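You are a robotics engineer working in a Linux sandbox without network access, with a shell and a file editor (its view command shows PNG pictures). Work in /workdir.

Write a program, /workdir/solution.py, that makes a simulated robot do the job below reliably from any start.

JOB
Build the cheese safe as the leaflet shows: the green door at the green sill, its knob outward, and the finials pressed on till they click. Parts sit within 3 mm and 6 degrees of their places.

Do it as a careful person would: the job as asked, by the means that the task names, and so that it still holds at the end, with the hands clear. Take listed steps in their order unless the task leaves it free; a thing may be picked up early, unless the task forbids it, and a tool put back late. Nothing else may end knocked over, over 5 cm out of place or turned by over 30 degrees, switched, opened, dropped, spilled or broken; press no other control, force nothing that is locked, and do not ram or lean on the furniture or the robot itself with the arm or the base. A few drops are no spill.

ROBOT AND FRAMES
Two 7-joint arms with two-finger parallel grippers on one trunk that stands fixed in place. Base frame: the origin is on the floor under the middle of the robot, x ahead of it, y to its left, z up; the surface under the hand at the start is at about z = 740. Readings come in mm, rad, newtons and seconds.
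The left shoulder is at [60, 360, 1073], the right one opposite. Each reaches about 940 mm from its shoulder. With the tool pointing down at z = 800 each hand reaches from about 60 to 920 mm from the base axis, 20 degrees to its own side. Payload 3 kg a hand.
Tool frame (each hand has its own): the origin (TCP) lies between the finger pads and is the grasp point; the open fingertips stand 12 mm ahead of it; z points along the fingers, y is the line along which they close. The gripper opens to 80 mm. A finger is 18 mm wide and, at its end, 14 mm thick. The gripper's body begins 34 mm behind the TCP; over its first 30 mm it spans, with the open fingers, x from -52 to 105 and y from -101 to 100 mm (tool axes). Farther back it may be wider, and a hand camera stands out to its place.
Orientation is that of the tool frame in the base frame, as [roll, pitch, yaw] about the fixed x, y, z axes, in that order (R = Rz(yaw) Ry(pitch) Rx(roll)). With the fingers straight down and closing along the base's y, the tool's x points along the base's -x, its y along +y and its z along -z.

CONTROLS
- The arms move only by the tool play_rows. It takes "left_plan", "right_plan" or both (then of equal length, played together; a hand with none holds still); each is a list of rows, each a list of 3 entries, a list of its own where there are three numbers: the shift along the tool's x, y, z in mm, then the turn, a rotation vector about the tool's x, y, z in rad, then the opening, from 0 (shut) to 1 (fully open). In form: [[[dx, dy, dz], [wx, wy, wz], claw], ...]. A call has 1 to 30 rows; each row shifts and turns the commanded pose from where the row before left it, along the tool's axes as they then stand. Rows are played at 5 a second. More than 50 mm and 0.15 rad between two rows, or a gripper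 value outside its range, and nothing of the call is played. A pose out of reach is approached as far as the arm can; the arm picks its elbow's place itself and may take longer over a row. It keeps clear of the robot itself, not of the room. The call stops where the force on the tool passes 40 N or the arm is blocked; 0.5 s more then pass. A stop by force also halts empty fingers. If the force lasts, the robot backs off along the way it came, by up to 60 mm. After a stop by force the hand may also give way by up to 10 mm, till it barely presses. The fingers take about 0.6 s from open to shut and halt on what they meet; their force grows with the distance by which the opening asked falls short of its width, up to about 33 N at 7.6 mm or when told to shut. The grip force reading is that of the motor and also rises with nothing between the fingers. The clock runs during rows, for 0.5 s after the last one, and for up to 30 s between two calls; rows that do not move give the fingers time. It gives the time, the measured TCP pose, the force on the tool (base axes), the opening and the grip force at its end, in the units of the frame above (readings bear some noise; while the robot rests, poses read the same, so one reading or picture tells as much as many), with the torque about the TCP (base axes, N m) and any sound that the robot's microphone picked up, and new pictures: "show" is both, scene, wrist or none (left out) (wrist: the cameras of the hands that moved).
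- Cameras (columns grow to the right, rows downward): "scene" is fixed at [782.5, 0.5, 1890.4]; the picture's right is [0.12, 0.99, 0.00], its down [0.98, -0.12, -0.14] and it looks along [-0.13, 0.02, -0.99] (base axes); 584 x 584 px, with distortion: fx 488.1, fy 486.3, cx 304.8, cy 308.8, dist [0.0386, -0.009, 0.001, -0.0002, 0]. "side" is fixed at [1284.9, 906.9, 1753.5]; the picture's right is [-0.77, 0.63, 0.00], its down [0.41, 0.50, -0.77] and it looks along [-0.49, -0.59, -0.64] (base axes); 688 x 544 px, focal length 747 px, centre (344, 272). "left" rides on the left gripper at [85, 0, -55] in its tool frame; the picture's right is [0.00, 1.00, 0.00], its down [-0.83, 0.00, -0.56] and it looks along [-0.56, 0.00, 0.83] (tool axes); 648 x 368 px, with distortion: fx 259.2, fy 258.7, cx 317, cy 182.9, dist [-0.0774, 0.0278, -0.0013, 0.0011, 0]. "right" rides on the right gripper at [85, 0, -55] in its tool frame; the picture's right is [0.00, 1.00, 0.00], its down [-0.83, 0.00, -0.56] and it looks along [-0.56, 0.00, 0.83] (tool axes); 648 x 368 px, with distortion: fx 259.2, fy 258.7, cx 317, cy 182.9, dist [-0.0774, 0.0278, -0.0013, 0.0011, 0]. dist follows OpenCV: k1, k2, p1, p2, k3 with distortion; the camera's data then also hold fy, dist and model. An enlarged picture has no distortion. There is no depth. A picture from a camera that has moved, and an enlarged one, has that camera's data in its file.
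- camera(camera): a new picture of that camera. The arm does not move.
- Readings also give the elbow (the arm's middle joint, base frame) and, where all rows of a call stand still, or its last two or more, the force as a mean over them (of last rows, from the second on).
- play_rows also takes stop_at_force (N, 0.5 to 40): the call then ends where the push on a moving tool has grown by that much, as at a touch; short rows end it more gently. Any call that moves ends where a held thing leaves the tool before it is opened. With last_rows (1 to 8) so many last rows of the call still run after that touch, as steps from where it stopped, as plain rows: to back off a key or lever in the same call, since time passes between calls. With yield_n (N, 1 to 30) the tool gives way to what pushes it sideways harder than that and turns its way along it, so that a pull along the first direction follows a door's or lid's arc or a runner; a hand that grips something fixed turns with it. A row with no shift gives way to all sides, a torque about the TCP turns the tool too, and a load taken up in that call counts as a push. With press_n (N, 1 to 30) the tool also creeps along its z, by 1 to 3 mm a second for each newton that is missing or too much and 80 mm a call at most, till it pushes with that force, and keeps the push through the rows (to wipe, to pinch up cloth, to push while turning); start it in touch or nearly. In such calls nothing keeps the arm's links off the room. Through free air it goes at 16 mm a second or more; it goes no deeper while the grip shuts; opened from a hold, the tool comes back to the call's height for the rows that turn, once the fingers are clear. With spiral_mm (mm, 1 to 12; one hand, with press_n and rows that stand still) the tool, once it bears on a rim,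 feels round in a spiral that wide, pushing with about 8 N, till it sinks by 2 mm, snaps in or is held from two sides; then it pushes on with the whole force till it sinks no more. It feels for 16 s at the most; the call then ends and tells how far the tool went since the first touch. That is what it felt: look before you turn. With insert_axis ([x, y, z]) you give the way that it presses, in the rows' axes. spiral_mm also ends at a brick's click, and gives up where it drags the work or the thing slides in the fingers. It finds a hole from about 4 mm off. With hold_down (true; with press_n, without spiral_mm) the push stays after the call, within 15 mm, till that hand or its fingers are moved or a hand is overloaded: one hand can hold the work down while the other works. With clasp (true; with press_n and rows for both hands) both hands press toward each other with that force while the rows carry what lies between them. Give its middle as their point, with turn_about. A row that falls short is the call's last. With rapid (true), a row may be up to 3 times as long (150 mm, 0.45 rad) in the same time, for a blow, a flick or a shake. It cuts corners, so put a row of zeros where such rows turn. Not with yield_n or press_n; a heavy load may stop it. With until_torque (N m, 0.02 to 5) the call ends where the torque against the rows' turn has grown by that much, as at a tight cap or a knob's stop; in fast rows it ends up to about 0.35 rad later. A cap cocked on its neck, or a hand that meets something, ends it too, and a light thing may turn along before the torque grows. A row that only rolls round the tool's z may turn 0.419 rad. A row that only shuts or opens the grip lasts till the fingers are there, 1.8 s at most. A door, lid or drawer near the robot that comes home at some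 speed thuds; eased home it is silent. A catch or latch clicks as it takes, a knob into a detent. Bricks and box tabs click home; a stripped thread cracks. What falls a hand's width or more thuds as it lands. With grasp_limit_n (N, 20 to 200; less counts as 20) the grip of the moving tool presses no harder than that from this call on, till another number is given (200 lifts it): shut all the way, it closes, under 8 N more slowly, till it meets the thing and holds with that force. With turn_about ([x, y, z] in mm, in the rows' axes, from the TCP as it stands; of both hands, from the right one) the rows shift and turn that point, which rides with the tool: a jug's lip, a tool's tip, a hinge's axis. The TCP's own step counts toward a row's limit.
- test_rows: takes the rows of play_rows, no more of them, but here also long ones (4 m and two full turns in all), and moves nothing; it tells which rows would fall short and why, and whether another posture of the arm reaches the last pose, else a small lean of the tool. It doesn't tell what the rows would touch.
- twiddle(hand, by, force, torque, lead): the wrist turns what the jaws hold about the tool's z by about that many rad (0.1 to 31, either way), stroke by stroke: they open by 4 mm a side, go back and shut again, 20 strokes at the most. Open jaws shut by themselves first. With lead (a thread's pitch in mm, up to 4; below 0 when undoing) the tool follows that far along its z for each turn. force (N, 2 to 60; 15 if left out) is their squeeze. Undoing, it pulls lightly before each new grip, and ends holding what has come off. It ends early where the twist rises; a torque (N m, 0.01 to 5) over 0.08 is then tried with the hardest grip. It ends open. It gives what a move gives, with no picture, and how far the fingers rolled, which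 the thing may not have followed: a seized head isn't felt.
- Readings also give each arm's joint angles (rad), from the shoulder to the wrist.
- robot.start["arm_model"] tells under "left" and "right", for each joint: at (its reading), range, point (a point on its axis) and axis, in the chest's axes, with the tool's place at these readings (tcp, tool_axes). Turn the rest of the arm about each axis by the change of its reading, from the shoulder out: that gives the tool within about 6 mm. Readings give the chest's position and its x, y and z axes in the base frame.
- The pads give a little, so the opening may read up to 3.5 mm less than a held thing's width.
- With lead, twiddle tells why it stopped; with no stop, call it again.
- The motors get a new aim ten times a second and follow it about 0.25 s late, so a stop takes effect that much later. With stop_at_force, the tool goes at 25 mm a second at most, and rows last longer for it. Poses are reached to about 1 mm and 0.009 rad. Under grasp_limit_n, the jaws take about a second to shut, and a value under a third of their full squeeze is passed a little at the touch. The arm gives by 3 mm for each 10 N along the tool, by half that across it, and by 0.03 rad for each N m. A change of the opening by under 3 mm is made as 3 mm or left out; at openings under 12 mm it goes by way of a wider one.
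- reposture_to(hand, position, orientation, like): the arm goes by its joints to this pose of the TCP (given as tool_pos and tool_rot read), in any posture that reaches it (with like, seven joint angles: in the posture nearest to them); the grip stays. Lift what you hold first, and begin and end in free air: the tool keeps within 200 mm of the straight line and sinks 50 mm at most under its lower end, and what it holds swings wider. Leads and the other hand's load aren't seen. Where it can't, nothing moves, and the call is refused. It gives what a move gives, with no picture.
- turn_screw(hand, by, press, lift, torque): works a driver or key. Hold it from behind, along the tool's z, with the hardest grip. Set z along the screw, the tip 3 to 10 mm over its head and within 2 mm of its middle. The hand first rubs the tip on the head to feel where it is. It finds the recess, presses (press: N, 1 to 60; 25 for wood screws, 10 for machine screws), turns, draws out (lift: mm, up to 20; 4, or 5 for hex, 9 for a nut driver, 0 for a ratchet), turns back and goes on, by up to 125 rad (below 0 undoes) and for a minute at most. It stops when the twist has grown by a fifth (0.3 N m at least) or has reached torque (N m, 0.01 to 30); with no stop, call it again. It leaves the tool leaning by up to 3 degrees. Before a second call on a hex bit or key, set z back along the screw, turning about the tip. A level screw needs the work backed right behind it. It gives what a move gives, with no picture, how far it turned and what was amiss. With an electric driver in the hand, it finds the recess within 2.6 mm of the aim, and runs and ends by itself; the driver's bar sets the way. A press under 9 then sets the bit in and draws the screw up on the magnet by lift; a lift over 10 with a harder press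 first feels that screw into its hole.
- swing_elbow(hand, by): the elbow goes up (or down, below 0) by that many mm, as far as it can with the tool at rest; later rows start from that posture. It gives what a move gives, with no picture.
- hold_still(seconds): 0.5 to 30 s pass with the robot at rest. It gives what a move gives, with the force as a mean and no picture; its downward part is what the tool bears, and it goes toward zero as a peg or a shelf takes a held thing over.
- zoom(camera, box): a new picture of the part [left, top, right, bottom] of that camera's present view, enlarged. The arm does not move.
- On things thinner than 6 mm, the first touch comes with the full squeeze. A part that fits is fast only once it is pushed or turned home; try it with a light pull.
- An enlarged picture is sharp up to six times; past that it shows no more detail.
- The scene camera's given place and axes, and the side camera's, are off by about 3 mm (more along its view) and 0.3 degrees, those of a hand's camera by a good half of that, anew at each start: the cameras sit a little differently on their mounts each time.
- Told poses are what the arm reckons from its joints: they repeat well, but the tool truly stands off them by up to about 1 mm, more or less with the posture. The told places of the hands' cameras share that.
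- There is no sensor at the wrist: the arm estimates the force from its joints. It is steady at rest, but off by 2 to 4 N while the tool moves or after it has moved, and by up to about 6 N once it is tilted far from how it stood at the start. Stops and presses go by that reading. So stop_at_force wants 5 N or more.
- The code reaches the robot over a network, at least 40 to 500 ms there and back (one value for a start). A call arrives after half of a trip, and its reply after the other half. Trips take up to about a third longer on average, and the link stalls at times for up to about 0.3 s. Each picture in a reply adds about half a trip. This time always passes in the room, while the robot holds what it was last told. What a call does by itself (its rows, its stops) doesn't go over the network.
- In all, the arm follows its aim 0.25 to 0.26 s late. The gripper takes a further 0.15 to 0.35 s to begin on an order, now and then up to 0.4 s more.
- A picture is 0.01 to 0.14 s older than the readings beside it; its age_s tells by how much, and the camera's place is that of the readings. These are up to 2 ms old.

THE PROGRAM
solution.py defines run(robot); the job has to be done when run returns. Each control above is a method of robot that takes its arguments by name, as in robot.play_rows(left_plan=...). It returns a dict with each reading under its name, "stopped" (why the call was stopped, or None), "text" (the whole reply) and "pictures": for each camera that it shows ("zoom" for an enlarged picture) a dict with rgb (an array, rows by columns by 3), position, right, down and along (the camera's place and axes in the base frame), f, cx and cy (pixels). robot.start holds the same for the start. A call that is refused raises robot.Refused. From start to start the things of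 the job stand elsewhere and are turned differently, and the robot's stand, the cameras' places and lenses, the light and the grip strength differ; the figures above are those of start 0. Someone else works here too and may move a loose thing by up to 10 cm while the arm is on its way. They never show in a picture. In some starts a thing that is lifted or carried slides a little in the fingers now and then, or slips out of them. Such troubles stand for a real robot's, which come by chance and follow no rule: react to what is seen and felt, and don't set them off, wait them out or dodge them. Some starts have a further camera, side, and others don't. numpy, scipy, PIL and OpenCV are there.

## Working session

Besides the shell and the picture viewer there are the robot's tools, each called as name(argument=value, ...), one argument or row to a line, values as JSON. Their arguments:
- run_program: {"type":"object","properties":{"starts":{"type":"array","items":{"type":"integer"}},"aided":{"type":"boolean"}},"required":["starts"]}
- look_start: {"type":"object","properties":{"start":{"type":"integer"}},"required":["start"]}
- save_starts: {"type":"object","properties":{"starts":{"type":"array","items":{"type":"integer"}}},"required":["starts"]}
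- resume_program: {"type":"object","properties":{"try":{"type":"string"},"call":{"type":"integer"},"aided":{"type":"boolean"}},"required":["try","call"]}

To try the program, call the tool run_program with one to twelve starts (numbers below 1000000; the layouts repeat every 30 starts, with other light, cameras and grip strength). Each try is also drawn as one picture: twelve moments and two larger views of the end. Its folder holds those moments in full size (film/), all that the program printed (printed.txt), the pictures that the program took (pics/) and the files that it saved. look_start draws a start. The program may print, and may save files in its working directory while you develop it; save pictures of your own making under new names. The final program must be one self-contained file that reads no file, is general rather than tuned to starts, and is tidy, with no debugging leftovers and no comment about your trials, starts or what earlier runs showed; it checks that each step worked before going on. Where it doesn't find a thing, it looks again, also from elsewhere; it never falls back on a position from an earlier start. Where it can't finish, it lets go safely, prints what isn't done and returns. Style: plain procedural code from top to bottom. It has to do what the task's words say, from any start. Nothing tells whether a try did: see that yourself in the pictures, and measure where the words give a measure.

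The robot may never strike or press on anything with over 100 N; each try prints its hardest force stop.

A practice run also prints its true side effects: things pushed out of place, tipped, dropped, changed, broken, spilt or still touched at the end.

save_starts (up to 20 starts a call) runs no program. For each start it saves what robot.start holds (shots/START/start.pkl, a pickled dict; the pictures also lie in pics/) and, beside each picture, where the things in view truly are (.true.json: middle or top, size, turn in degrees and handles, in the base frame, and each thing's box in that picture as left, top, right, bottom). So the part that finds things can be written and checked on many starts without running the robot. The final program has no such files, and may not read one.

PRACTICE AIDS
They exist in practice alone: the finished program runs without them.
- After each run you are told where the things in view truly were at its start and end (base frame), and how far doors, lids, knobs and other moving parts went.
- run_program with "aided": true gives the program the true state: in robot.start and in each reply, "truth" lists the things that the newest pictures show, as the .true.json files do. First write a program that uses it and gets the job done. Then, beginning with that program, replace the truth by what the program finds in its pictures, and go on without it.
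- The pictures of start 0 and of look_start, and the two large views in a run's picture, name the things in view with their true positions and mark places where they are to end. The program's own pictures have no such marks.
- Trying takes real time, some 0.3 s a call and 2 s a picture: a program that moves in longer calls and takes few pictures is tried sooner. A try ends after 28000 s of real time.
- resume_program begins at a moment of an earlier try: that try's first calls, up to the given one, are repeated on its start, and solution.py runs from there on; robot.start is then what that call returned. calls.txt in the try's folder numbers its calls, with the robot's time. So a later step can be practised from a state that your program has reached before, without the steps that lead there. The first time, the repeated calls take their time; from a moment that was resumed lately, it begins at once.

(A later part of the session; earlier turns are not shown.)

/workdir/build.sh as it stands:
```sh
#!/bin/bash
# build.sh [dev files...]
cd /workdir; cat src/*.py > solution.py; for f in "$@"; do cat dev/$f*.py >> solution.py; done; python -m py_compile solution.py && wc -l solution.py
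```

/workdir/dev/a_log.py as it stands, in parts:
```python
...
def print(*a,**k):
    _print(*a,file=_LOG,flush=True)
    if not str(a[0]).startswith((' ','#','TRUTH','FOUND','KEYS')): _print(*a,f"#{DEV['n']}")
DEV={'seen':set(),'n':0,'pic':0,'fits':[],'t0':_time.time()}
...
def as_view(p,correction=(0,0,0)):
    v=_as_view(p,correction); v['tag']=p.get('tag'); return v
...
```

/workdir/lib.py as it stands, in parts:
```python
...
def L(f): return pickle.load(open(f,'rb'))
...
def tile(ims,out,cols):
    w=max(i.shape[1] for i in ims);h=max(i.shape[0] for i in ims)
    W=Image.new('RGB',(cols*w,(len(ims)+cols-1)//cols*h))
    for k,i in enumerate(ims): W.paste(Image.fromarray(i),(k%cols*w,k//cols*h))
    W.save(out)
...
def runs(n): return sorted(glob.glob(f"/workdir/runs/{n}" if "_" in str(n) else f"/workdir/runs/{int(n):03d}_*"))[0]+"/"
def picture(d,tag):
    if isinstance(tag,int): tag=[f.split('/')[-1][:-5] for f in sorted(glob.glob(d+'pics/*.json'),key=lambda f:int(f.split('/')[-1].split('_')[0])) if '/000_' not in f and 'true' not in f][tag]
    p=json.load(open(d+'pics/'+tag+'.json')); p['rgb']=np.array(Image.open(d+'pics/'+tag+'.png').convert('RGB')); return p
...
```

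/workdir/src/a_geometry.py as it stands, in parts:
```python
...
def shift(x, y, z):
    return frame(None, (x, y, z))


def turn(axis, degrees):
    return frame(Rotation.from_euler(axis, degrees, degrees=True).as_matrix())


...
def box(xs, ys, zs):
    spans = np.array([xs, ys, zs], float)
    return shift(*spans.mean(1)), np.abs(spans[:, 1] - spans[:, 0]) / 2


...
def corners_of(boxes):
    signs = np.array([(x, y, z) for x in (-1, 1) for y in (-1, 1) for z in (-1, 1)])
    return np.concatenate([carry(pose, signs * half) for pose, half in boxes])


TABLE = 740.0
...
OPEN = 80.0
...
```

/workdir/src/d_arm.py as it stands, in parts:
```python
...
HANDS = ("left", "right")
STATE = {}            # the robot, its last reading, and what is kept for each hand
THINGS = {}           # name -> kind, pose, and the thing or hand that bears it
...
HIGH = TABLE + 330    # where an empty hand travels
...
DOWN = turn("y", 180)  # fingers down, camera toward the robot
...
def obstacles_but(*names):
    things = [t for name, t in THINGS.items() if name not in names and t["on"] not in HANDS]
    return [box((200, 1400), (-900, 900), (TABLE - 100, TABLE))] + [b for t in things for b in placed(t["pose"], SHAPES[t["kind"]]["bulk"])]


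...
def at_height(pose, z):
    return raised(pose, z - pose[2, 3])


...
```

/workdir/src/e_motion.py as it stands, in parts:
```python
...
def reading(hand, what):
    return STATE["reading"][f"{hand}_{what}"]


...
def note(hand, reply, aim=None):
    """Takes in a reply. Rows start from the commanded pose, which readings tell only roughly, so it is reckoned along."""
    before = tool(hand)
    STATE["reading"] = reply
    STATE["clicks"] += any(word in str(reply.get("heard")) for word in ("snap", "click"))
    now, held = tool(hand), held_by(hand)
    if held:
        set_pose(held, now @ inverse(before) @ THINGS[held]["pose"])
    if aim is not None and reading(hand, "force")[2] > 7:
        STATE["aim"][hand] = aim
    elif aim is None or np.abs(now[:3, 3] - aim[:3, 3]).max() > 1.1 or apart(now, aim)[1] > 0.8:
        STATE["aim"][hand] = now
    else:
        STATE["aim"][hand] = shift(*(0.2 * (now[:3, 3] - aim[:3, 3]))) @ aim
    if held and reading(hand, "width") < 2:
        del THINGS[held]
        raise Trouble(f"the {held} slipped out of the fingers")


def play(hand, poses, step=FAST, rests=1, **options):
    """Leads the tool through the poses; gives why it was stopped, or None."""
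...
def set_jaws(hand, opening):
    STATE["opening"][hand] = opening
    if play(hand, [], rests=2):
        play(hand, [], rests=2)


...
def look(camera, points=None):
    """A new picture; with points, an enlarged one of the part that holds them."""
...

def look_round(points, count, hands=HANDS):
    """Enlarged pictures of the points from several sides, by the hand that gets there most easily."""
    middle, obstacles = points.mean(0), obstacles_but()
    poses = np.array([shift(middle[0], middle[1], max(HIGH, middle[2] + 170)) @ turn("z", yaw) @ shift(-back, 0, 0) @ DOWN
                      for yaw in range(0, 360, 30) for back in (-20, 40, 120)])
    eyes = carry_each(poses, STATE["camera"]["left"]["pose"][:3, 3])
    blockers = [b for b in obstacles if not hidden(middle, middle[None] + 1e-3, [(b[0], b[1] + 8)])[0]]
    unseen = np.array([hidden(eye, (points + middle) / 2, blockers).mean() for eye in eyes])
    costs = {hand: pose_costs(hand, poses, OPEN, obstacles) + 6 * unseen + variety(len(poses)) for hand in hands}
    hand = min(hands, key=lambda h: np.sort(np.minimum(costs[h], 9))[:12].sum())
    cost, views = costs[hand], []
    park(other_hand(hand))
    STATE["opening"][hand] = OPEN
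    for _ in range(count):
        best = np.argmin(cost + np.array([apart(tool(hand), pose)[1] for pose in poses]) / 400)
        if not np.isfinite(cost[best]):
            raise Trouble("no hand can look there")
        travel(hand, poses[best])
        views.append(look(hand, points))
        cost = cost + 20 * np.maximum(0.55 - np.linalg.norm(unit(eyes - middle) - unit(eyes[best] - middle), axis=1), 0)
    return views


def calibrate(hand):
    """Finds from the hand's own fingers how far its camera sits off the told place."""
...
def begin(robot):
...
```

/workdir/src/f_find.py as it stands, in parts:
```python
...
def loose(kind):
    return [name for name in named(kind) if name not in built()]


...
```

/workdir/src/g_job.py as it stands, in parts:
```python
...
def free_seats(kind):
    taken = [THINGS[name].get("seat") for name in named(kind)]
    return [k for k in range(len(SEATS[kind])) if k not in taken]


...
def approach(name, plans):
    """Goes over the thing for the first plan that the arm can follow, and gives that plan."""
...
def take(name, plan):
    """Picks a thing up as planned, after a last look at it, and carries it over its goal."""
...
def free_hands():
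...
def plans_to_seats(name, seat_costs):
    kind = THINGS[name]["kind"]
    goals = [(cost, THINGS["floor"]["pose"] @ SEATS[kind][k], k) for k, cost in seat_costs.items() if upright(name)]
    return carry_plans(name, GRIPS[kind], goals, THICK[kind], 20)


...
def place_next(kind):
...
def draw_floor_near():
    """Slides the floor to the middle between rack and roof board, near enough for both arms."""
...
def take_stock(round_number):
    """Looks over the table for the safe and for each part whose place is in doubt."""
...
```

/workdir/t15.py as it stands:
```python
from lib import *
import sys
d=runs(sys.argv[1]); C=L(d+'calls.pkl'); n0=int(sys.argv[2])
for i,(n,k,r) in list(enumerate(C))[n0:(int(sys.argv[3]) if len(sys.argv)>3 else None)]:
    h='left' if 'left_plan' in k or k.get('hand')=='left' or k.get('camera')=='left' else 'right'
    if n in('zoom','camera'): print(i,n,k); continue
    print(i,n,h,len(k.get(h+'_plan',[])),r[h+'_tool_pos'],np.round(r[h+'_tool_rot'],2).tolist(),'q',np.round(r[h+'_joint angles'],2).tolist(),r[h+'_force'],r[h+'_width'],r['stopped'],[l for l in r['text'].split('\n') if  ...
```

run_program(
  starts=[0,6],
  aided=true,
)

```text
start 0: the program ran to its end; ended at 279 s after 153 calls; force stops 0; side effects: cs panel1 is still touched; picture: runs/023_start0/film.png
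truly, at the start (base frame, mm): cheese safe floor middle [612.0, 49.0, 752.0], turned 96.0 degrees; grooved post middle [725.0, -145.0, 844.0], turned 90.0 degrees; grooved post middle [655.0, -145.0, 844.0], turned 180.0 degrees; grooved post middle [585.0, -145.0, 844.0], turned 90.0 degrees; grooved post middle [515.0, -145.0, 844.0], turned 0.0 degrees; gauze door middle [731.0, -285.0, 821.0], turned 90.0 degrees; gauze panel middle [655.0, -285.0, 821.0], turned 90.0 degrees; gauze panel middle [585.0, -285.0, 821.0], turned 90.0 degrees; gauze panel middle [515.0, -285.0, 821.0], turned 90.0 degrees; cheese safe roof middle [593.0, 314.0, 789.0], turned 87.0 degrees; wooden finial middle [737.0, 217.0, 768.0], turned 87.0 degrees; wooden finial middle [740.0, 277.0, 768.0], turned 87.0 degrees; wooden finial middle [743.0, 337.0, 768.0], turned 87.0 degrees; wooden finial middle [745.0, 397.0, 768.0], turned 87.0 degrees; panel board middle [620.0, -245.0, 754.0], turned 90.0 degrees; leaflet middle [350.0, 365.0, 873.0], turned 90.0 degrees
truly, at the end (base frame, mm): cheese safe floor middle [612.0, 49.0, 752.0], turned 96.0 degrees; grooved post middle [725.0, -145.0, 844.0], turned 90.0 degrees; grooved post middle [655.0, -145.0, 844.0], turned 180.0 degrees; grooved post middle [585.0, -145.0, 844.0], turned 90.0 degrees; grooved post middle [515.0, -145.0, 844.0], turned 0.0 degrees; gauze door middle [730.0, -285.0, 821.0], turned 90.0 degrees; gauze panel middle [591.0, 27.0, 1037.0], turned 90.0 degrees; gauze panel middle [585.0, -285.0, 821.0], turned 90.0 degrees; gauze panel middle [515.0, -285.0, 821.0], turned 90.0 degrees; cheese safe roof middle [593.0, 314.0, 789.0], turned 87.0 degrees; wooden finial middle [737.0, 217.0, 768.0],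 turned 87.0 degrees; wooden finial middle [740.0, 277.0, 768.0], turned 87.0 degrees; wooden finial middle [743.0, 337.0, 768.0], turned 87.0 degrees; wooden finial middle [745.0, 397.0, 768.0], turned 87.0 degrees; blue t-shirt middle [348.0, 4.0, 772.0], its own corners (two of the hem, then the upper outer ends) [[269.0, 0.0, 741.0], [341.0, 8.0, 741.0], [397.0, -94.0, 741.0], [293.0, 81.0, 741.0]], the middle of its top edge [432.0, -18.0, 745.0], 20% lying open; panel board middle [620.0, -245.0, 754.0], turned 90.0 degrees
carry 0 w 2.1 [0.0, -3.0, -45.0] 0 #29
carry 1 w 2.1 [-0.0, -2.0, -43.0] 0 #38
carry 2 w 2.1 [0.0, -3.0, -43.0] 0 #47
carry 3 w 2.1 [0.0, -2.0, -43.0] 0 #56
carry 4 w 2.1 [-0.0, -2.0, -43.0] 0 #65
carry 5 w 2.1 [0.0, -1.0, -43.0] 0 #74
carry 6 w 2.1 [0.0, -2.0, -43.0] 0 #83
carry 7 w 2.1 [0.0, -1.0, -43.0] 0 #92
carry 8 w 2.1 [-0.0, -1.0, -44.0] 0 #101
carry 9 w 2.1 [-1.0, -2.0, -43.0] 0 #110
carry 10 w 2.1 [0.0, -1.0, -43.0] 0 #119
carry 11 w 2.1 [0.0, -1.0, -43.0] 0 #128
carry 12 w 2.1 [0.0, 0.0, -43.0] 0 #137
carry 13 w 2.1 [0.0, -1.0, -43.0] 0 #146
calls 153 sim 278.8 real 340 #153

start 6: the program ran to its end; ended at 297 s after 167 calls; force stops 1, the hardest at 40 N; side effects: cs panel1 is still touched; picture: runs/023_start6/film.png
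truly, at the start (base frame, mm): cheese safe floor middle [698.0, 83.0, 752.0], turned -3.0 degrees; grooved post middle [725.0, -95.0, 844.0], turned 90.0 degrees; grooved post middle [655.0, -95.0, 844.0], turned 180.0 degrees; grooved post middle [585.0, -95.0, 844.0], turned 90.0 degrees; grooved post middle [515.0, -95.0, 844.0], turned 0.0 degrees; gauze door middle [731.0, -235.0, 821.0], turned 90.0 degrees; gauze panel middle [655.0, -235.0, 821.0], turned 90.0 degrees; gauze panel middle [585.0, -235.0, 821.0], turned 90.0 degrees; gauze panel middle [515.0, -235.0, 821.0], turned 90.0 degrees; cheese safe roof middle [589.0, 347.0, 789.0], turned 93.0 degrees; wooden finial middle [743.0, 219.0, 756.0], turned -84.0 degrees; wooden finial middle [752.0, 286.0, 764.0], turned -48.0 degrees; wooden finial middle [735.0, 386.0, 768.0], turned 93.0 degrees; wooden finial middle [731.0, 446.0, 768.0], turned 93.0 degrees; leaflet middle [343.0, 420.0, 873.0], turned 90.0 degrees; panel board middle [620.0, -195.0, 754.0], turned 90.0 degrees
truly, at the end (base frame, mm): cheese safe floor middle [697.0, 83.0, 752.0], turned -3.0 degrees; grooved post middle [725.0, -95.0, 844.0], turned 90.0 degrees; grooved post middle [655.0, -95.0, 844.0], turned 180.0 degrees; grooved post middle [585.0, -95.0, 844.0], turned 90.0 degrees; grooved post middle [515.0, -95.0, 844.0], turned 0.0 degrees; gauze door middle [731.0, -235.0, 821.0], turned 90.0 degrees; gauze panel middle [677.0, 67.0, 1037.0], turned 90.0 degrees; gauze panel middle [585.0, -235.0, 821.0], turned 90.0 degrees; gauze panel middle [515.0, -235.0, 821.0], turned 90.0 degrees; cheese safe roof middle [589.0, 347.0, 789.0], turned 93.0 degrees; wooden finial middle [743.0, 219.0, 756.0], turned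 -84.0 degrees; wooden finial middle [752.0, 286.0, 764.0], turned -48.0 degrees; wooden finial middle [735.0, 386.0, 768.0], turned 93.0 degrees; wooden finial middle [731.0, 446.0, 768.0], turned 93.0 degrees; leaflet middle [343.0, 420.0, 873.0], turned 90.0 degrees; panel board middle [620.0, -195.0, 754.0], turned 90.0 degrees
carry 0 w 2.1 [0.0, 1.0, -44.0] 0 #41
carry 1 w 2.1 [1.0, 1.0, -47.0] 0 #50
carry 2 w 2.1 [0.0, 1.0, -42.0] 0 #59
carry 3 w 2.1 [0.0, 0.0, -43.0] 0 #69
carry 4 w 2.1 [0.0, 1.0, -40.0] 0 #78
carry 5 w 2.1 [0.0, 1.0, -43.0] 0 #87
carry 6 w 2.1 [0.0, 2.0, -39.0] 0 #96
carry 7 w 2.1 [0.0, 2.0, -47.0] 0 #105
carry 8 w 2.1 [0.0, 2.0, -43.0] 0 #114
carry 9 w 2.1 [-0.0, 3.0, -43.0] 0 #123
carry 10 w 2.1 [1.0, 4.0, -42.0] 0 #132
carry 11 w 2.1 [1.0, 4.0, -43.0] 0 #142
carry 12 w 2.1 [0.0, 5.0, -43.0] 0 #151
carry 13 w 2.1 [0.0, 4.0, -43.0] 0 #160
calls 167 sim 296.9 real 355 #167
```

```bash
cd /workdir && grep -v "TOUCH" runs/023_start6/log.txt | cut -c1-330 | tail -n +8 | head -60; grep -c . runs/023_start0/log.txt;  grep -v "TOUCH" runs/023_start0/log.txt | cut -c1-200 | tail -n +12 | grep -v "^carry" | head -30
```

```text
    find board (0.38, '')
    find leaflet (0.37, 0.83)
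FOUND floor [696.9, 81.8, 764.0] y-93.3 l0.0; roof [591.2, 347.1, 762.0] y3.3 l0.0; rack [620.0, -196.3, 740.0] y-0.1 l0.0; board [619.9, 347.8, 740.0] y3.2 l0.0; leaflet [345.7, 419.4, 740.0] y-0.8 l0.0; finial 1 [753.0, 282.0, 748.0] y0.0 l0.0; finial 2 [738.0, 387.0, 748.0] y0.0 l0.0; finial 3 [735.0, 447.0, 748.0] y0.0 l0.0;
      true#17 t-shirt [348, 54, 772] 0
    fit2 comb* [8] s0.60 d[-1.5, 1.3, 1.6] r[-0.0, -0.0, -0.3] -> [698.3, 83.2, 765.6] y-93.5 l0.0
    #23 l [696.5, 80.7, 776.6] F[-0.3, 0.5, 1.9] w80.1 {'press_n': 20} | stopped in row 4 (left hand): the force on the tool passed its limit at 40 N (the readings are from after the stop); the commanded pose is now the measured one
    fit3 comb* [9] s0.63 d[0.3, 2.1, 1.4] r[-0.0, -0.0, 0.0] -> [697.1, 83.1, 765.4] y-93.5 l0.0
#31 t64 plan panel 3: right c0.7 to 2 tilt 0/0 yaw 90/86 q[0.1, 0.2, 0.1, 1.8, -0.0, 1.1, -1.4] w6
      true#32 napkin [402, -334, 765] 0
    fit4 panel [10] s0.36 d[-0.3, -0.1, 0.7] r[-0.0, 0.0, -0.1] -> [654.6, -236.4, 752.7] y-0.2 l0.0
carry 0 w 2.1 [0.0, 1.0, -44.0] 0
carry 1 w 2.1 [1.0, 1.0, -47.0] 0
carry 2 w 2.1 [0.0, 1.0, -42.0] 0
carry 3 w 2.1 [0.0, 0.0, -43.0] 0
carry 4 w 2.1 [0.0, 1.0, -40.0] 0
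carry 5 w 2.1 [0.0, 1.0, -43.0] 0
      true#96 panel [677, 66, 1040] 90
carry 6 w 2.1 [0.0, 2.0, -39.0] 0
      true#105 panel [677, 65, 1033] 90
carry 7 w 2.1 [0.0, 2.0, -47.0] 0
carry 8 w 2.1 [0.0, 2.0, -43.0] 0
carry 9 w 2.1 [-0.0, 3.0, -43.0] 0
      true#132 panel [678, 67, 1037] 90
carry 10 w 2.1 [1.0, 4.0, -42.0] 0
      true#142 panel [678, 66, 1036] 90
carry 11 w 2.1 [1.0, 4.0, -43.0] 0
carry 12 w 2.1 [0.0, 5.0, -43.0] 0
carry 13 w 2.1 [0.0, 4.0, -43.0] 0
calls 167 sim 296.9 real 355
45
#19 t42 plan panel 3: right c0.7 to 1 tilt 0/0 yaw 90/96 q[0.1, 0.2, 0.1, 1.9, -0.0, 1.1, -1.4] w6
    fit2 panel [8] s0.35 d[-2.0, 2.4, 1.5] r[0.0, -0.0, -0.4] -> [653.5, -282.4, 753.5] y-0.1 l0.0
      true#27 t-shirt [348, 4, 772] 0
      true#83 panel [591, 26, 1036] 90
      true#110 panel [590, 27, 1036] 90
calls 153 sim 278.8 real 340
```

```bash
cd /workdir && grep -n -i -B6 -A3 "left the tool" runs/0*/log.txt | cut -c1-330 | head -120
```

```text
runs/018_start6/log.txt-28-      true#72 post [513, 159, 904] -92 t1
runs/018_start6/log.txt-29-    fit7 post [19] s0.51 d[1.9, 0.8, 0.3] r[0.2, 0.3, 0.1] -> [513.7, 157.7, 825.1] y-91.9 l0.3
runs/018_start6/log.txt-30-    fit8 comb [19] s0.33 d[2.2, 1.2, -1.0] r[0.0, 0.0, 0.2] -> [591.3, 74.1, 764.2] y-91.7 l0.0
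runs/018_start6/log.txt-31-#82 t170 plan post 2: left c0.7 to 3 tilt 0/0 yaw 179/-92 q[0.4, 0.4, 0.3, 1.6, -0.1, 1.2, -2.4] w24
runs/018_start6/log.txt-32-    fit9 post [20] s0.60 d[-0.8, 2.8, 0.7] r[0.0, 0.0, 0.7] -> [584.1, -94.5, 765.8] y90.2 l0.0
runs/018_start6/log.txt-33-      true#90 post [659, 50, 854] 146 t13
runs/018_start6/log.txt:34:KEYS {'stopped': 'stopped in row 11 (left hand): the held thing left the tool; the commanded pose is now the measured one', 'time': 184.5, 'heard': 'thud', 'stopped in row 11 (left hand)': 'the held thing left the tool; the commanded pose is now the measured one'}
runs/018_start6/log.txt:35:    #90 l [649.1, 88.3, 1094.9] F[-0.2, -0.3, -2.2] w0.0 {} | heard: thud / stopped in row 11 (left hand): the held thing left the tool; the commanded pose is now the measured one
runs/018_start6/log.txt:36:TROUBLE the left hand did not get where it should: stopped in row 11 (left hand): the held thing left the tool; the commanded pose is now the measured one
runs/018_start6/log.txt-37-      true#91 post [705, 19, 821] 146 t55
runs/018_start6/log.txt-38-      true#92 post [732, 3, 776] 52 t90
runs/018_start6/log.txt-39-TRUTH at trouble floor [637, 75, 752] -2; post [512, 159, 830] -91; post [655, -95, 844] 180; post [705, 19, 821] 146 t55; post [515, -95, 844] 0; door [731, -235, 821] 90; panel [655, -235, 821] 90; panel [585, -235, 821] 90; panel [515, -235, 821] 90; roof [589, 347, 789] 93; finial [702, 532, 752] 0
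--
runs/019_start0/log.txt-44-      true#88 floor [611, 49, 752] 96
runs/019_start0/log.txt-45-    #88 r [539.7, -38.1, 899.6] F[1.0, -0.1, -1.7] w23.4 {'stop_at_force': 8} | stopped in row 7 (right hand): TOUCH
runs/019_start0/log.txt-46-    fit19 post* [25] s0.55 d[-0.3, -0.3, 0.1] r[-0.0, 0.3, -0.6] -> [537.6, -38.6, 763.5] y5.4 l0.3
runs/019_start0/log.txt-47-#94 t193 plan post 4: right c0.3 to 1 tilt 0/0 yaw 90/96 q[0.2, 0.3, 0.1, 1.6, -0.1, 1.2, -1.2] w24
runs/019_start0/log.txt-48-    fit20 post [26] s0.47 d[-2.3, 1.9, -0.3] r[-0.0, 0.0, -0.6] -> [723.3, -144.3, 765.4] y89.3 l0.0
runs/019_start0/log.txt-49-      true#101 post [727, -172, 846] 90 t19
runs/019_start0/log.txt:50:    #101 r [722.2, -143.2, 1108.2] F[1.0, 0.5, -0.5] w0.0 {} | heard: thud / stopped in row 6 (right hand): the held thing left the tool; the commanded pose is now the measured one
runs/019_start0/log.txt-51-Taking stock again: the post 4 slipped out of the fingers
runs/019_start0/log.txt-52-    fit21 comb* [27, 28, 29, 30, 31, 32] s0.30 d[1.3, -1.3, 1.1] r[0.0, 0.0, -0.1] -> [610.5, 48.4, 764.5] y5.9 l0.0
runs/019_start0/log.txt-53-TRUTH at stock floor [611, 49, 752] 96; post [727, -172, 846] 90 t19; post [524, 120, 842] -85; post [682, 137, 842] -174; post [540, -39, 842] 6; door [731, -285, 821] 90; panel [655, -285, 821] 90; panel [585, -285, 821] 90; panel [515, -285, 821] 90; roof [593, 314, 789] 87; finial [737, 217, 768] 8
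--
runs/019_start18/log.txt-61-    fit30 comb [34] s0.47 d[0.6, 0.0, -0.9] r[0.0, -0.0, 0.2] -> [605.5, 80.2, 763.2] y-179.1 l0.0
runs/019_start18/log.txt-62-    #154 l [526.9, -0.9, 897.7] F[1.2, 0.1, 0.2] w24.0 {'stop_at_force': 8} | stopped in row 8 (left hand): TOUCH
runs/019_start18/log.txt-63-    fit31 post* [35] s0.50 d[0.2, 0.8, -0.4] r[0.3, -0.1, -0.2] -> [527.0, -0.3, 762.8] y0.7 l0.3
runs/019_start18/log.txt-64-#162 t364 plan panel 3: right c0.7 to 2 tilt 0/0 yaw 90/1 q[0.1, 0.2, 0.1, 1.9, -0.0, 1.1, -1.4] w6
runs/019_start18/log.txt-65-    fit32 panel [36] s0.51 d[-0.1, -0.7, 0.4] r[-0.0, -0.0, -0.1] -> [655.0, -235.4, 752.4] y-0.1 l0.0
runs/019_start18/log.txt-66-      true#170 post [687, -5, 843] 91 t3; panel [631, -114, 847] 72 t19
runs/019_start18/log.txt:67:    #170 r [637.5, -152.5, 1090.2] F[0.0, 0.0, 0.2] w0.0 {} | heard: thud / stopped in row 4 (right hand): the held thing left the tool; the commanded pose is now the measured one
runs/019_start18/log.txt-68-Taking stock again: the panel 3 slipped out of the fingers
runs/019_start18/log.txt-69-      true#171 post [687, 0, 842] 91; door [730, -235, 821] 90; panel [575, -95, 779] 98 t87; panel [578, -236, 821] 90 t7; panel [508, -235, 821] 90 t7
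runs/019_start18/log.txt-70-    fit33 comb* [37, 38, 39, 40, 41, 42] s0.38 d[-0.6, 0.9, -0.1] r[-0.0, -0.0, -0.3] -> [606.2, 79.3, 763.1] y-179.4 l0.0
```

```bash
cd /workdir && python t15.py 023_start6 17 26 | cut -c1-330; grep -h "press_n" runs/01[5-9]*/log.txt | cut -c1-250 | head -20; python -c "import cv2;print(cv2.__version__)"
```

```text
17 play_rows left 5 [696.4, 82.0, 966.4] [-3.14, 0.0, 3.09] q [0.24, 0.56, 0.21, 1.57, -0.13, 1.03, 0.43] [0.0, 1.5, -1.3] 80.1 None []
18 zoom {'camera': 'left', 'box': [0, 0, 648, 263]}
19 play_rows left 7 [698.3, 82.2, 791.4] [-3.14, 0.0, 3.08] q [0.27, 0.83, 0.16, 1.58, -0.18, 0.74, 0.45] [0.8, -1.3, 0.6] 80.1 None []
20 play_rows left 9 [698.3, 82.0, 777.0] [3.14, 0.0, 3.09] q [0.28, 0.86, 0.16, 1.56, -0.18, 0.73, 0.46] [0.4, 1.1, -0.9] 80.1 stopped in row 9 (left hand): the force on the tool changed by as much as was asked; the commanded pose now lies on the row's line, as far along as the tool got ["stopped in row 9 (left hand): the force 
21 play_rows left 5 [699.8, 80.4, 776.2] [3.14, 0.01, 3.09] q [0.28, 0.87, 0.15, 1.55, -0.18, 0.72, 0.46] [-5.5, 0.7, 19.5] 79.8 None []
22 play_rows left 21 [696.5, 80.7, 776.6] [3.14, 0.01, 3.09] q [0.28, 0.86, 0.15, 1.58, -0.18, 0.71, 0.46] [-0.3, 0.5, 1.9] 80.1 stopped in row 4 (left hand): the force on the tool passed its limit at 40 N (the readings are from after the stop); the commanded pose is now the measured one ['stopped in row 4 (left hand): the force
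23 play_rows left 4 [695.7, 80.7, 800.7] [3.14, 0.01, 3.09] q [0.28, 0.81, 0.16, 1.6, -0.18, 0.74, 0.46] [0.2, -0.3, -0.7] 80.1 None []
24 play_rows left 5 [695.3, 80.8, 971.3] [3.14, 0.01, 3.09] q [0.26, 0.54, 0.19, 1.57, -0.12, 1.03, 0.43] [0.0, -0.9, -1.5] 80.1 None []
25 zoom {'camera': 'left', 'box': [0, 0, 648, 281]}
4.12.0
```

```bash
cd /workdir && python - <<'E'
from lib import *
for d in sorted(glob.glob('runs/0*/calls.pkl')):
    C=L(d)
    for i,(n,k,r) in enumerate(C):
        if 'press_n' in k and 'spiral_mm' not in k:
            h='left' if 'left_plan' in k else 'right'
            print(d[5:-10],i,h,k['press_n'],len(k[h+'_plan']),r[h+'_tool_pos'],r[h+'_force'],(r['stopped'] or '')[:60], r['time'])
E
grep -h -A12 "^FOUND" runs/018_start6/log.txt | cut -c1-170 | head -16;  grep -h -A10 "^FOUND" runs/019_start18/log.txt | cut -c1-170 | head -12
```

```text
014_start3 21 right 15 5 [709.5, 43.8, 776.0] [-5.4, -3.4, 15.1]  48.3
014_start3 22 right 15 16 [638.4, 30.4, 776.1] [2.1, 2.1, 16.3]  52.3
018_start18 22 left 15 5 [701.7, 81.2, 775.6] [-6.7, 3.8, 15.2]  52.4
018_start18 23 left 15 22 [601.2, 80.4, 775.8] [0.5, 0.6, 14.5]  57.7
018_start3 21 right 15 5 [709.1, 43.8, 776.1] [-7.4, -4.3, 15.0]  46.8
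018_start3 22 right 15 16 [639.2, 31.1, 776.1] [3.9, 1.6, 15.9]  50.7
018_start6 21 left 15 5 [699.6, 82.4, 776.2] [-5.3, 2.5, 14.1]  46.5
018_start6 22 left 15 21 [604.7, 75.7, 776.2] [5.8, -0.4, 14.1]  51.3
019_start18 22 left 20 5 [701.9, 82.1, 775.7] [-9.4, 4.5, 19.4]  54.4
019_start18 23 left 20 22 [605.0, 80.7, 775.6] [4.4, -0.1, 21.4]  59.7
023_start6 21 left 20 5 [699.8, 80.4, 776.2] [-5.5, 0.7, 19.5]  49.5
023_start6 22 left 20 21 [696.5, 80.7, 776.6] [-0.3, 0.5, 1.9] stopped in row 4 (left hand): the force on the tool passed i 50.8
FOUND floor [696.7, 81.9, 763.9] y-93.3 l0.0; roof [591.0, 347.2, 759.5] y3.2 l0.0; rack [619.8, -196.2, 739.2] y-0.0 l0.0; board [619.8, 347.9, 740.1] y3.2 l0.0; leaflet
      true#17 t-shirt [348, 54, 772] 0
    fit2 comb [8] s0.63 d[-1.2, 1.6, 1.5] r[-0.0, -0.0, -0.1] -> [698.4, 83.0, 765.4] y-93.4 l0.0
    #21 l [698.5, 83.7, 776.3] F[-2.0, 1.2, 0.0] w80.1 {'stop_at_force': 6} | stopped in row 7 (left hand): TOUCH
    fit3 comb [9] s0.46 d[0.1, -13.4, -0.2] r[0.0, -0.0, -1.2] -> [590.2, 76.3, 765.2] y-91.8 l0.0
    finial_in [10, 11] [753.0, 285.0, 763.0] ([750.9, 286.4, 765.6], [0.75, 0.66, 0.01], 0.54)
    finial_in [12, 13] [744.0, 219.0, 763.0] ([741.8, 219.9, 758.3], [-0.01, -0.59, -0.81], 0.56)
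#38 t79 plan finial 4: left c5.5 to None tilt 39/15 yaw -91/-90 q[0.9, 0.6, -0.6, 1.4, -0.3, 1.4, -1.2] w24
    fit4 finial [14] s0.64 d[0.3, -0.1, -2.1] r[-0.0, -0.0, 0.5] -> [742.1, 229.5, 769.5] y89.5 l143.9
    fit5 finial [15] s0.69 d[-1.1, -0.6, 1.4] r[0.0, -0.7, -0.4] -> [699.1, 546.3, 780.1] y-91.2 l89.1
    #51 l [701.0, 533.2, 756.7] F[0.1, -1.1, -1.0] w22.2 {'stop_at_force': 8} | stopped in row 5 (left hand): TOUCH
      true#56 napkin [402, -334, 765] 0
    grooves post 1 [514.7, -96.6, 764.7] y0.2 l0.0 [44, 29, 5, 20]
FOUND floor [702.0, 80.7, 764.0] y-177.2 l0.0; roof [587.8, 358.2, 762.0] y-0.0 l0.0; rack [620.1, -194.7, 740.0] y-0.1 l0.0; board [617.0, 358.0, 740.0] y-0.3 l0.0; leaf
      true#18 t-shirt [348, 54, 772] 0
    fit2 comb* [8] s0.50 d[0.6, -0.7, 0.4] r[-0.0, -0.0, 0.0] -> [701.4, 81.4, 764.4] y-177.2 l0.0
    #22 l [701.7, 82.2, 775.8] F[0.0, -0.2, -0.5] w80.0 {'stop_at_force': 6} | stopped in row 9 (left hand): TOUCH
    fit3 comb* [9] s0.53 d[-0.5, 0.3, 0.6] r[0.0, 0.0, 1.0] -> [605.0, 79.8, 764.6] y-179.3 l0.0
    finial_in [10, 11] [729.0, 294.0, 763.0] ([728.8, 291.6, 761.4], [-0.15, -0.99, 0.01])
#35 t86 plan finial 1: left c1.0 to None tilt 0/0 yaw -9/-0 q[0.1, 0.3, 0.0, 1.6, -0.0, 1.2, -0.0] w33.0
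    fit4 finial [12] s0.63 d[-0.6, -0.1, -1.4] r[0.0, -0.0, 0.3] -> [730.7, 307.9, 762.5] y81.3 l90.0
    fit5 finialH [13] s0.53 d[-0.9, 0.4, 2.2] r[-0.6, -0.2, -0.8] -> [710.1, 552.5, 789.4] y67.6 l90.6
    #47 l [707.2, 536.5, 757.6] F[-0.5, -0.2, 2.0] w32.6 {'stop_at_force': 8} | stopped in row 6 (left hand): TOUCH
    finial_in [14, 15] [744.0, 204.0, 763.0] ([741.6, 205.9, 748.8], [-0.99, 0.14, -0.02])
```

```bash
cd /workdir && python - <<'E'
import re
s=open('src/e_motion.py').read()
s=s.replace('''def look_round(points, count, hands=HANDS):
    """Enlarged pictures of the points from several sides, by the hand that gets there most easily."""
    middle, obstacles = points.mean(0), obstacles_but()
    poses = np.array([shift(middle[0], middle[1], max(HIGH, middle[2] + 170)) @ turn("z", yaw) @ shift(-back, 0, 0) @ DOWN
                      for yaw in range(0, 360, 30) for back in (-20, 40, 120)])''','''def look_round(points, count, hands=HANDS, backs=(-20, 40, 120), steps=()):
    """Enlarged pictures of the points from several sides, by the hand that gets there most easily.
    backs: how far it may stand back from them; steps: small shifts after each of which one more picture is taken."""
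    middle, obstacles = points.mean(0), obstacles_but()
    poses = np.array([shift(middle[0], middle[1], max(HIGH, middle[2] + 170)) @ turn("z", yaw) @ shift(-back, 0, 0) @ DOWN
                      for yaw in range(0, 360, 30) for back in backs])''')
s=s.replace('''        views.append(look(hand, points))
        cost = cost''','''        views.append(look(hand, points))
        for step in steps:
            play(hand, [shift(*step) @ poses[best]])
            views.append(look(hand, points))
        cost = cost''')
s=s.replace('reading(hand, "width") < 2:','reading(hand, "width") < 0.8:')
open('src/e_motion.py','w').write(s)
E
cat > dev/y_drop.py <<'E'
def _run(robot):
    begin(robot)
    for hand in HANDS: calibrate(hand)
    take_stock(0); draw_floor_near()
    rng=np.random.default_rng(int(abs(robot.start['left_tool_pos'][0])*10)); out=[]
    for k in range(rng.integers(0,3)):
        try: place_next('post')
        except Trouble as e: print(e); free_hands()
    for kind in ['post']*len(loose('post'))+['panel']:
        try:
            name=loose(kind)[rng.integers(len(loose(kind)))]
            plan=approach(name,plans_to_seats(name,dict.fromkeys(free_seats(kind),0))); h=plan['hand']
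            k=rng.integers(-3,14); plan['across']=plan['across'][:k+1] if k>=0 else [at_height(plan['pick'],plan['high']+1)]
            take(name,plan)
            where=THINGS.pop(name)['pose'][:3,3]
            set_jaws(h,OPEN); STATE['robot'].hold_still(seconds=2)
            pts=corners_of([box(where[0]+np.array([-190,190]),where[1]+np.array([-190,190]),(TABLE,TABLE+60))])
            V=look_round(pts,3,backs=(100,160),steps=[(-40,0,0),(0,-40*np.sign(where[1]),0)])
            t=[]
            for c in STATE['camera']: STATE['robot'].camera(camera=c); t+=DEV['truth']
            t=list({(x['name'],str(x.get('centre'))):x for x in t}.values())
            out.append(dict(kind=kind,where=where,views=[{a:b for a,b in v.items() if a!='rgb'} for v in V],truth=t,things=pickle.loads(pickle.dumps(THINGS))))
            print('drop',kind,k,where.round(),'; '.join(f"{[int(v) for v in x['centre']]} t{x['tilt']}" for x in t if x['name'].split()[-1] in('post','panel','door') and x.get('tilt',0)>1))
        except Trouble as e:
            print('T',e)
            if name in THINGS: free_hands(); del THINGS[name]
    pickle.dump((out,STATE['arm']),open('drops.pkl','wb'))
E
./build.sh a c y_drop
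```

```text
1729 solution.py
```

run_program(
  starts=[1,2,4,7],
  aided=true,
)

```text
start 1: the program ran to its end; ended at 237 s after 163 calls; force stops 0; side effects: none; picture: runs/024_start1/film.png
truly, at the start (base frame, mm): cheese safe floor middle [650.0, -121.0, 752.0], turned 96.0 degrees; grooved post middle [775.0, -295.0, 844.0], turned 90.0 degrees; grooved post middle [705.0, -295.0, 844.0], turned 180.0 degrees; grooved post middle [635.0, -295.0, 844.0], turned 90.0 degrees; grooved post middle [565.0, -295.0, 844.0], turned 0.0 degrees; gauze door middle [781.0, -435.0, 821.0], turned 90.0 degrees; gauze panel middle [705.0, -435.0, 821.0], turned 90.0 degrees; gauze panel middle [635.0, -435.0, 821.0], turned 90.0 degrees; gauze panel middle [565.0, -435.0, 821.0], turned 90.0 degrees; cheese safe roof middle [642.0, 141.0, 789.0], turned 92.0 degrees; wooden finial middle [793.0, 56.0, 768.0], turned 92.0 degrees; wooden finial middle [791.0, 116.0, 768.0], turned 92.0 degrees; wooden finial middle [789.0, 176.0, 768.0], turned 92.0 degrees; wooden finial middle [787.0, 236.0, 768.0], turned 92.0 degrees; leaflet middle [396.0, 208.0, 873.0], turned 91.0 degrees; roof board middle [672.0, 142.0, 751.0], turned 92.0 degrees
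truly, at the end (base frame, mm): cheese safe floor middle [650.0, -121.0, 752.0], turned 96.0 degrees; grooved post middle [751.0, -147.0, 776.0], turned -30.0 degrees; grooved post middle [562.0, -50.0, 842.0], turned -84.0 degrees; grooved post middle [721.0, -32.0, 842.0], turned -174.0 degrees; grooved post middle [567.0, -279.0, 856.0], turned 4.0 degrees; gauze door middle [781.0, -435.0, 821.0], turned 90.0 degrees; gauze panel middle [648.0, -88.0, 780.0], turned -138.0 degrees; gauze panel middle [635.0, -435.0, 821.0], turned 90.0 degrees; gauze panel middle [565.0, -435.0, 821.0], turned 90.0 degrees; cheese safe roof middle [642.0, 141.0, 789.0], turned 92.0 degrees; wooden finial middle [793.0, 56.0, 768.0], turned 92.0 degrees; wooden finial middle [791.0, 116.0, 768.0], turned 92.0 degrees; wooden finial middle [789.0, 176.0, 768.0], turned 92.0 degrees; wooden finial middle [787.0, 236.0, 768.0], turned 92.0 degrees; panel board middle [670.0, -395.0, 754.0], turned 90.0 degrees
drop post 1 [ 567. -282.  976.]  #93
drop post 5 [ 760. -251.  975.] [751, -147, 776] t90 #128
drop panel 6 [ 638. -283.  961.] [751, -147, 776] t90; [648, -88, 780] t102 #163
calls 163 sim 236.6 real 281 #163

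start 2: the program ran to its end; ended at 340 s after 202 calls; force stops 1, the hardest at 40 N; side effects: none; picture: runs/024_start2/film.png
truly, at the start (base frame, mm): cheese safe floor middle [754.0, 20.0, 752.0], turned -90.0 degrees; grooved post middle [775.0, -145.0, 844.0], turned 90.0 degrees; grooved post middle [705.0, -145.0, 844.0], turned 180.0 degrees; grooved post middle [635.0, -145.0, 844.0], turned 90.0 degrees; grooved post middle [565.0, -145.0, 844.0], turned 0.0 degrees; gauze door middle [781.0, -285.0, 821.0], turned 90.0 degrees; gauze panel middle [705.0, -285.0, 821.0], turned 90.0 degrees; gauze panel middle [635.0, -285.0, 821.0], turned 90.0 degrees; gauze panel middle [565.0, -285.0, 821.0], turned 90.0 degrees; cheese safe roof middle [640.0, 305.0, 789.0], turned 90.0 degrees; wooden finial middle [776.0, 201.0, 764.0], turned -42.0 degrees; wooden finial middle [788.0, 275.0, 768.0], turned 90.0 degrees; wooden finial middle [788.0, 335.0, 768.0], turned 90.0 degrees; wooden finial middle [788.0, 395.0, 768.0], turned 90.0 degrees; leaflet middle [398.0, 369.0, 873.0], turned 89.0 degrees; copper jam pan middle [470.0, -860.0, 905.0], turned 90.0 degrees
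truly, at the end (base frame, mm): cheese safe floor middle [749.0, 20.0, 752.0], turned -90.0 degrees; grooved post middle [792.0, -71.0, 776.0], turned 85.0 degrees; grooved post middle [599.0, -12.0, 765.0], turned 123.0 degrees; grooved post middle [670.0, -61.0, 842.0], turned 0.0 degrees; grooved post middle [828.0, 101.0, 842.0], turned -179.0 degrees; gauze door middle [780.0, -285.0, 821.0], turned 90.0 degrees; gauze panel middle [712.0, -286.0, 821.0], turned 90.0 degrees; gauze panel middle [720.0, -175.0, 827.0], turned 22.0 degrees; gauze panel middle [565.0, -285.0, 821.0], turned 90.0 degrees; cheese safe roof middle [640.0, 305.0, 789.0], turned 90.0 degrees; wooden finial middle [776.0, 201.0, 764.0], turned -42.0 degrees; wooden finial middle [788.0, 275.0, 768.0], turned 90.0 degrees; wooden finial middle [788.0, 335.0, 768.0], turned 90.0 degrees; wooden finial middle [788.0, 395.0, 768.0], turned 90.0 degrees; panel board middle [670.0, -245.0, 754.0], turned 90.0 degrees; blue t-shirt middle [398.0, 4.0, 772.0], its own corners (two of the hem, then the upper outer ends) [[319.0, 0.0, 741.0], [391.0, 8.0, 741.0], [447.0, -94.0, 741.0], [343.0, 81.0, 741.0]], the middle of its top edge [482.0, -18.0, 745.0], 20% lying open
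drop post 11 [685. -73. 976.]  #97
drop post 11 [674. -73. 976.] [792, -71, 776] t90; [599, -12, 765] t101 #132
drop post 13 [669. -61. 973.] [792, -71, 776] t90; [599, -12, 765] t101 #167
drop panel 7 [ 704. -152.  961.] [792, -71, 776] t90; [599, -12, 765] t101; [712, -286, 821] t7; [720, -175, 827] t29 #202
calls 202 sim 337.6 real 376 #202

start 4: the program ran to its end; ended at 330 s after 181 calls; force stops 0; side effects: none; picture: runs/024_start4/film.png
truly, at the start (base frame, mm): cheese safe floor middle [528.0, -60.0, 752.0], turned 94.0 degrees; grooved post middle [675.0, -245.0, 844.0], turned 90.0 degrees; grooved post middle [605.0, -245.0, 844.0], turned 180.0 degrees; grooved post middle [535.0, -245.0, 844.0], turned 90.0 degrees; grooved post middle [465.0, -245.0, 844.0], turned 0.0 degrees; gauze door middle [681.0, -385.0, 821.0], turned 90.0 degrees; gauze panel middle [605.0, -385.0, 821.0], turned 90.0 degrees; gauze panel middle [535.0, -385.0, 821.0], turned 90.0 degrees; gauze panel middle [465.0, -385.0, 821.0], turned 90.0 degrees; cheese safe roof middle [540.0, 202.0, 789.0], turned 91.0 degrees; wooden finial middle [690.0, 116.0, 768.0], turned 91.0 degrees; wooden finial middle [688.0, 176.0, 768.0], turned 91.0 degrees; wooden finial middle [687.0, 236.0, 768.0], turned 91.0 degrees; wooden finial middle [685.0, 296.0, 768.0], turned 91.0 degrees; roof board middle [570.0, 203.0, 751.0], turned 91.0 degrees; panel board middle [570.0, -345.0, 754.0], turned 90.0 degrees
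truly, at the end (base frame, mm): cheese safe floor middle [528.0, -60.0, 752.0], turned 94.0 degrees; grooved post middle [624.0, -51.0, 854.0], turned 157.0 degrees; grooved post middle [604.0, -187.0, 830.0], turned -180.0 degrees; grooved post middle [443.0, 14.0, 842.0], turned -86.0 degrees; grooved post middle [459.0, -189.0, 830.0], turned 2.0 degrees; gauze door middle [680.0, -385.0, 821.0], turned 90.0 degrees; gauze panel middle [514.0, -4.0, 837.0], turned -3.0 degrees; gauze panel middle [535.0, -385.0, 821.0], turned 90.0 degrees; gauze panel middle [465.0, -385.0, 821.0], turned 90.0 degrees; cheese safe roof middle [540.0, 202.0, 789.0], turned 91.0 degrees; wooden finial middle [690.0, 116.0, 768.0], turned 91.0 degrees; wooden finial middle [688.0, 176.0, 768.0], turned 91.0 degrees; wooden finial middle [687.0, 236.0, 768.0], turned 91.0 degrees; wooden finial middle [685.0, 296.0, 768.0], turned 91.0 degrees; blue t-shirt middle [298.0, -96.0, 772.0], its own corners (two of the hem, then the upper outer ends) [[219.0, -100.0, 741.0], [291.0, -92.0, 741.0], [347.0, -194.0, 741.0], [243.0, -19.0, 741.0]], the middle of its top edge [382.0, -118.0, 745.0], 20% lying open; panel board middle [570.0, -345.0, 754.0], turned 90.0 degrees
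drop post 9 [624. -52. 976.]  #74
drop post 2 [ 604. -187.  976.]  #109
drop post 7 [ 458. -189.  975.]  #145
drop panel 8 [ 505. -179.  964.] [514, -4, 837] t90 #181
calls 181 sim 327.2 real 337 #181

start 7: the program ran to its end; ended at 303 s after 197 calls; force stops 0; side effects: none; picture: runs/024_start7/film.png
truly, at the start (base frame, mm): cheese safe floor middle [580.0, -104.0, 752.0], turned -4.0 degrees; grooved post middle [675.0, -295.0, 844.0], turned 90.0 degrees; grooved post middle [605.0, -295.0, 844.0], turned 180.0 degrees; grooved post middle [535.0, -295.0, 844.0], turned 90.0 degrees; grooved post middle [465.0, -295.0, 844.0], turned 0.0 degrees; gauze door middle [681.0, -435.0, 821.0], turned 90.0 degrees; gauze panel middle [605.0, -435.0, 821.0], turned 90.0 degrees; gauze panel middle [535.0, -435.0, 821.0], turned 90.0 degrees; gauze panel middle [465.0, -435.0, 821.0], turned 90.0 degrees; cheese safe roof middle [540.0, 155.0, 789.0], turned 90.0 degrees; wooden finial middle [688.0, 65.0, 768.0], turned 90.0 degrees; wooden finial middle [670.0, 115.0, 764.0], turned -28.0 degrees; wooden finial middle [688.0, 185.0, 768.0], turned 90.0 degrees; wooden finial middle [688.0, 245.0, 768.0], turned 90.0 degrees; checked napkin middle [352.0, -534.0, 765.0], its own corners [[330.0, -532.0, 752.0], [331.0, -419.0, 744.0], [350.0, -647.0, 772.0], [317.0, -595.0, 740.0]], 19% lying open; red tea towel middle [238.0, -771.0, 686.0], its own corners [[97.0, -777.0, 538.0], [366.0, -784.0, 529.0], [376.0, -760.0, 603.0], [101.0, -761.0, 596.0]], 6% lying open
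truly, at the end (base frame, mm): cheese safe floor middle [580.0, -104.0, 752.0], turned -4.0 degrees; grooved post middle [647.0, -132.0, 776.0], turned 2.0 degrees; grooved post middle [512.0, -195.0, 854.0], turned 177.0 degrees; grooved post middle [499.0, -289.0, 778.0], turned 6.0 degrees; grooved post middle [414.0, -144.0, 752.0], turned -154.0 degrees; gauze door middle [681.0, -435.0, 821.0], turned 90.0 degrees; gauze panel middle [605.0, -435.0, 821.0], turned 90.0 degrees; gauze panel middle [535.0, -435.0, 821.0], turned 90.0 degrees; gauze panel middle [499.0, -92.0, 767.0], turned 0.0 degrees; cheese safe roof middle [540.0, 155.0, 789.0], turned 90.0 degrees; wooden finial middle [688.0, 65.0, 768.0], turned 90.0 degrees; wooden finial middle [670.0, 115.0, 764.0], turned -28.0 degrees; wooden finial middle [688.0, 185.0, 768.0], turned 90.0 degrees; wooden finial middle [688.0, 245.0, 768.0], turned 90.0 degrees; panel board middle [570.0, -395.0, 754.0], turned 90.0 degrees
drop post 11 [ 500. -196.  976.] [499, -289, 778] t88 #52
drop post 3 [ 669. -264.  976.] [647, -132, 776] t90; [499, -289, 778] t88 #88
drop post 3 [ 473. -263.  976.] [647, -132, 776] t90; [499, -289, 778] t88; [414, -144, 752] t90 #124
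drop post 11 [ 511. -195.  931.] [647, -132, 776] t90; [499, -289, 778] t88; [414, -144, 752] t90 #161
drop panel 7 [ 575. -247.  920.] [647, -132, 776] t90; [499, -289, 778] t88; [414, -144, 752] t90; [499, -92, 767] t90 #197
calls 197 sim 300.4 real 316 #197
```

```bash
cd /workdir && cat > t25.py <<'E'
from lib import *
import lib,sys
def load_drops(n):
    d=runs(n); out,arm=L(d+'drops.pkl')
    for o in out:
        o['views']=[dict(v,rgb=as_view(picture(d,v['tag']))['rgb']) for v in o['views']]
    STATE.update(arm=arm,dice=np.random.default_rng(0),setbacks=0)
    return out
if __name__=='__main__':
    o=load_drops(sys.argv[1])[int(sys.argv[2])]
    print([(v['size'].tolist(),v['f'].round().tolist(),v['dist'] is None) for v in o['views']])
    tile([np.clip(v['rgb'],0,255).astype(np.uint8) for v in o['views'][::3]+o['views'][1:2]],'pics/a.png',2)
E
python t25.py 024_start2 3
```

```text
[([648, 372], [317.0, 317.0], True), ([648, 372], [320.0, 320.0], True), ([648, 372], [324.0, 324.0], True), ([648, 372], [316.0, 316.0], True), ([648, 372], [327.0, 327.0], True), ([648, 372], [323.0, 323.0], True), ([648, 372], [334.0, 334.0], True), ([648, 372], [323.0, 323.0], True), ([648, 372], [326.0, 326.0], True)]
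```

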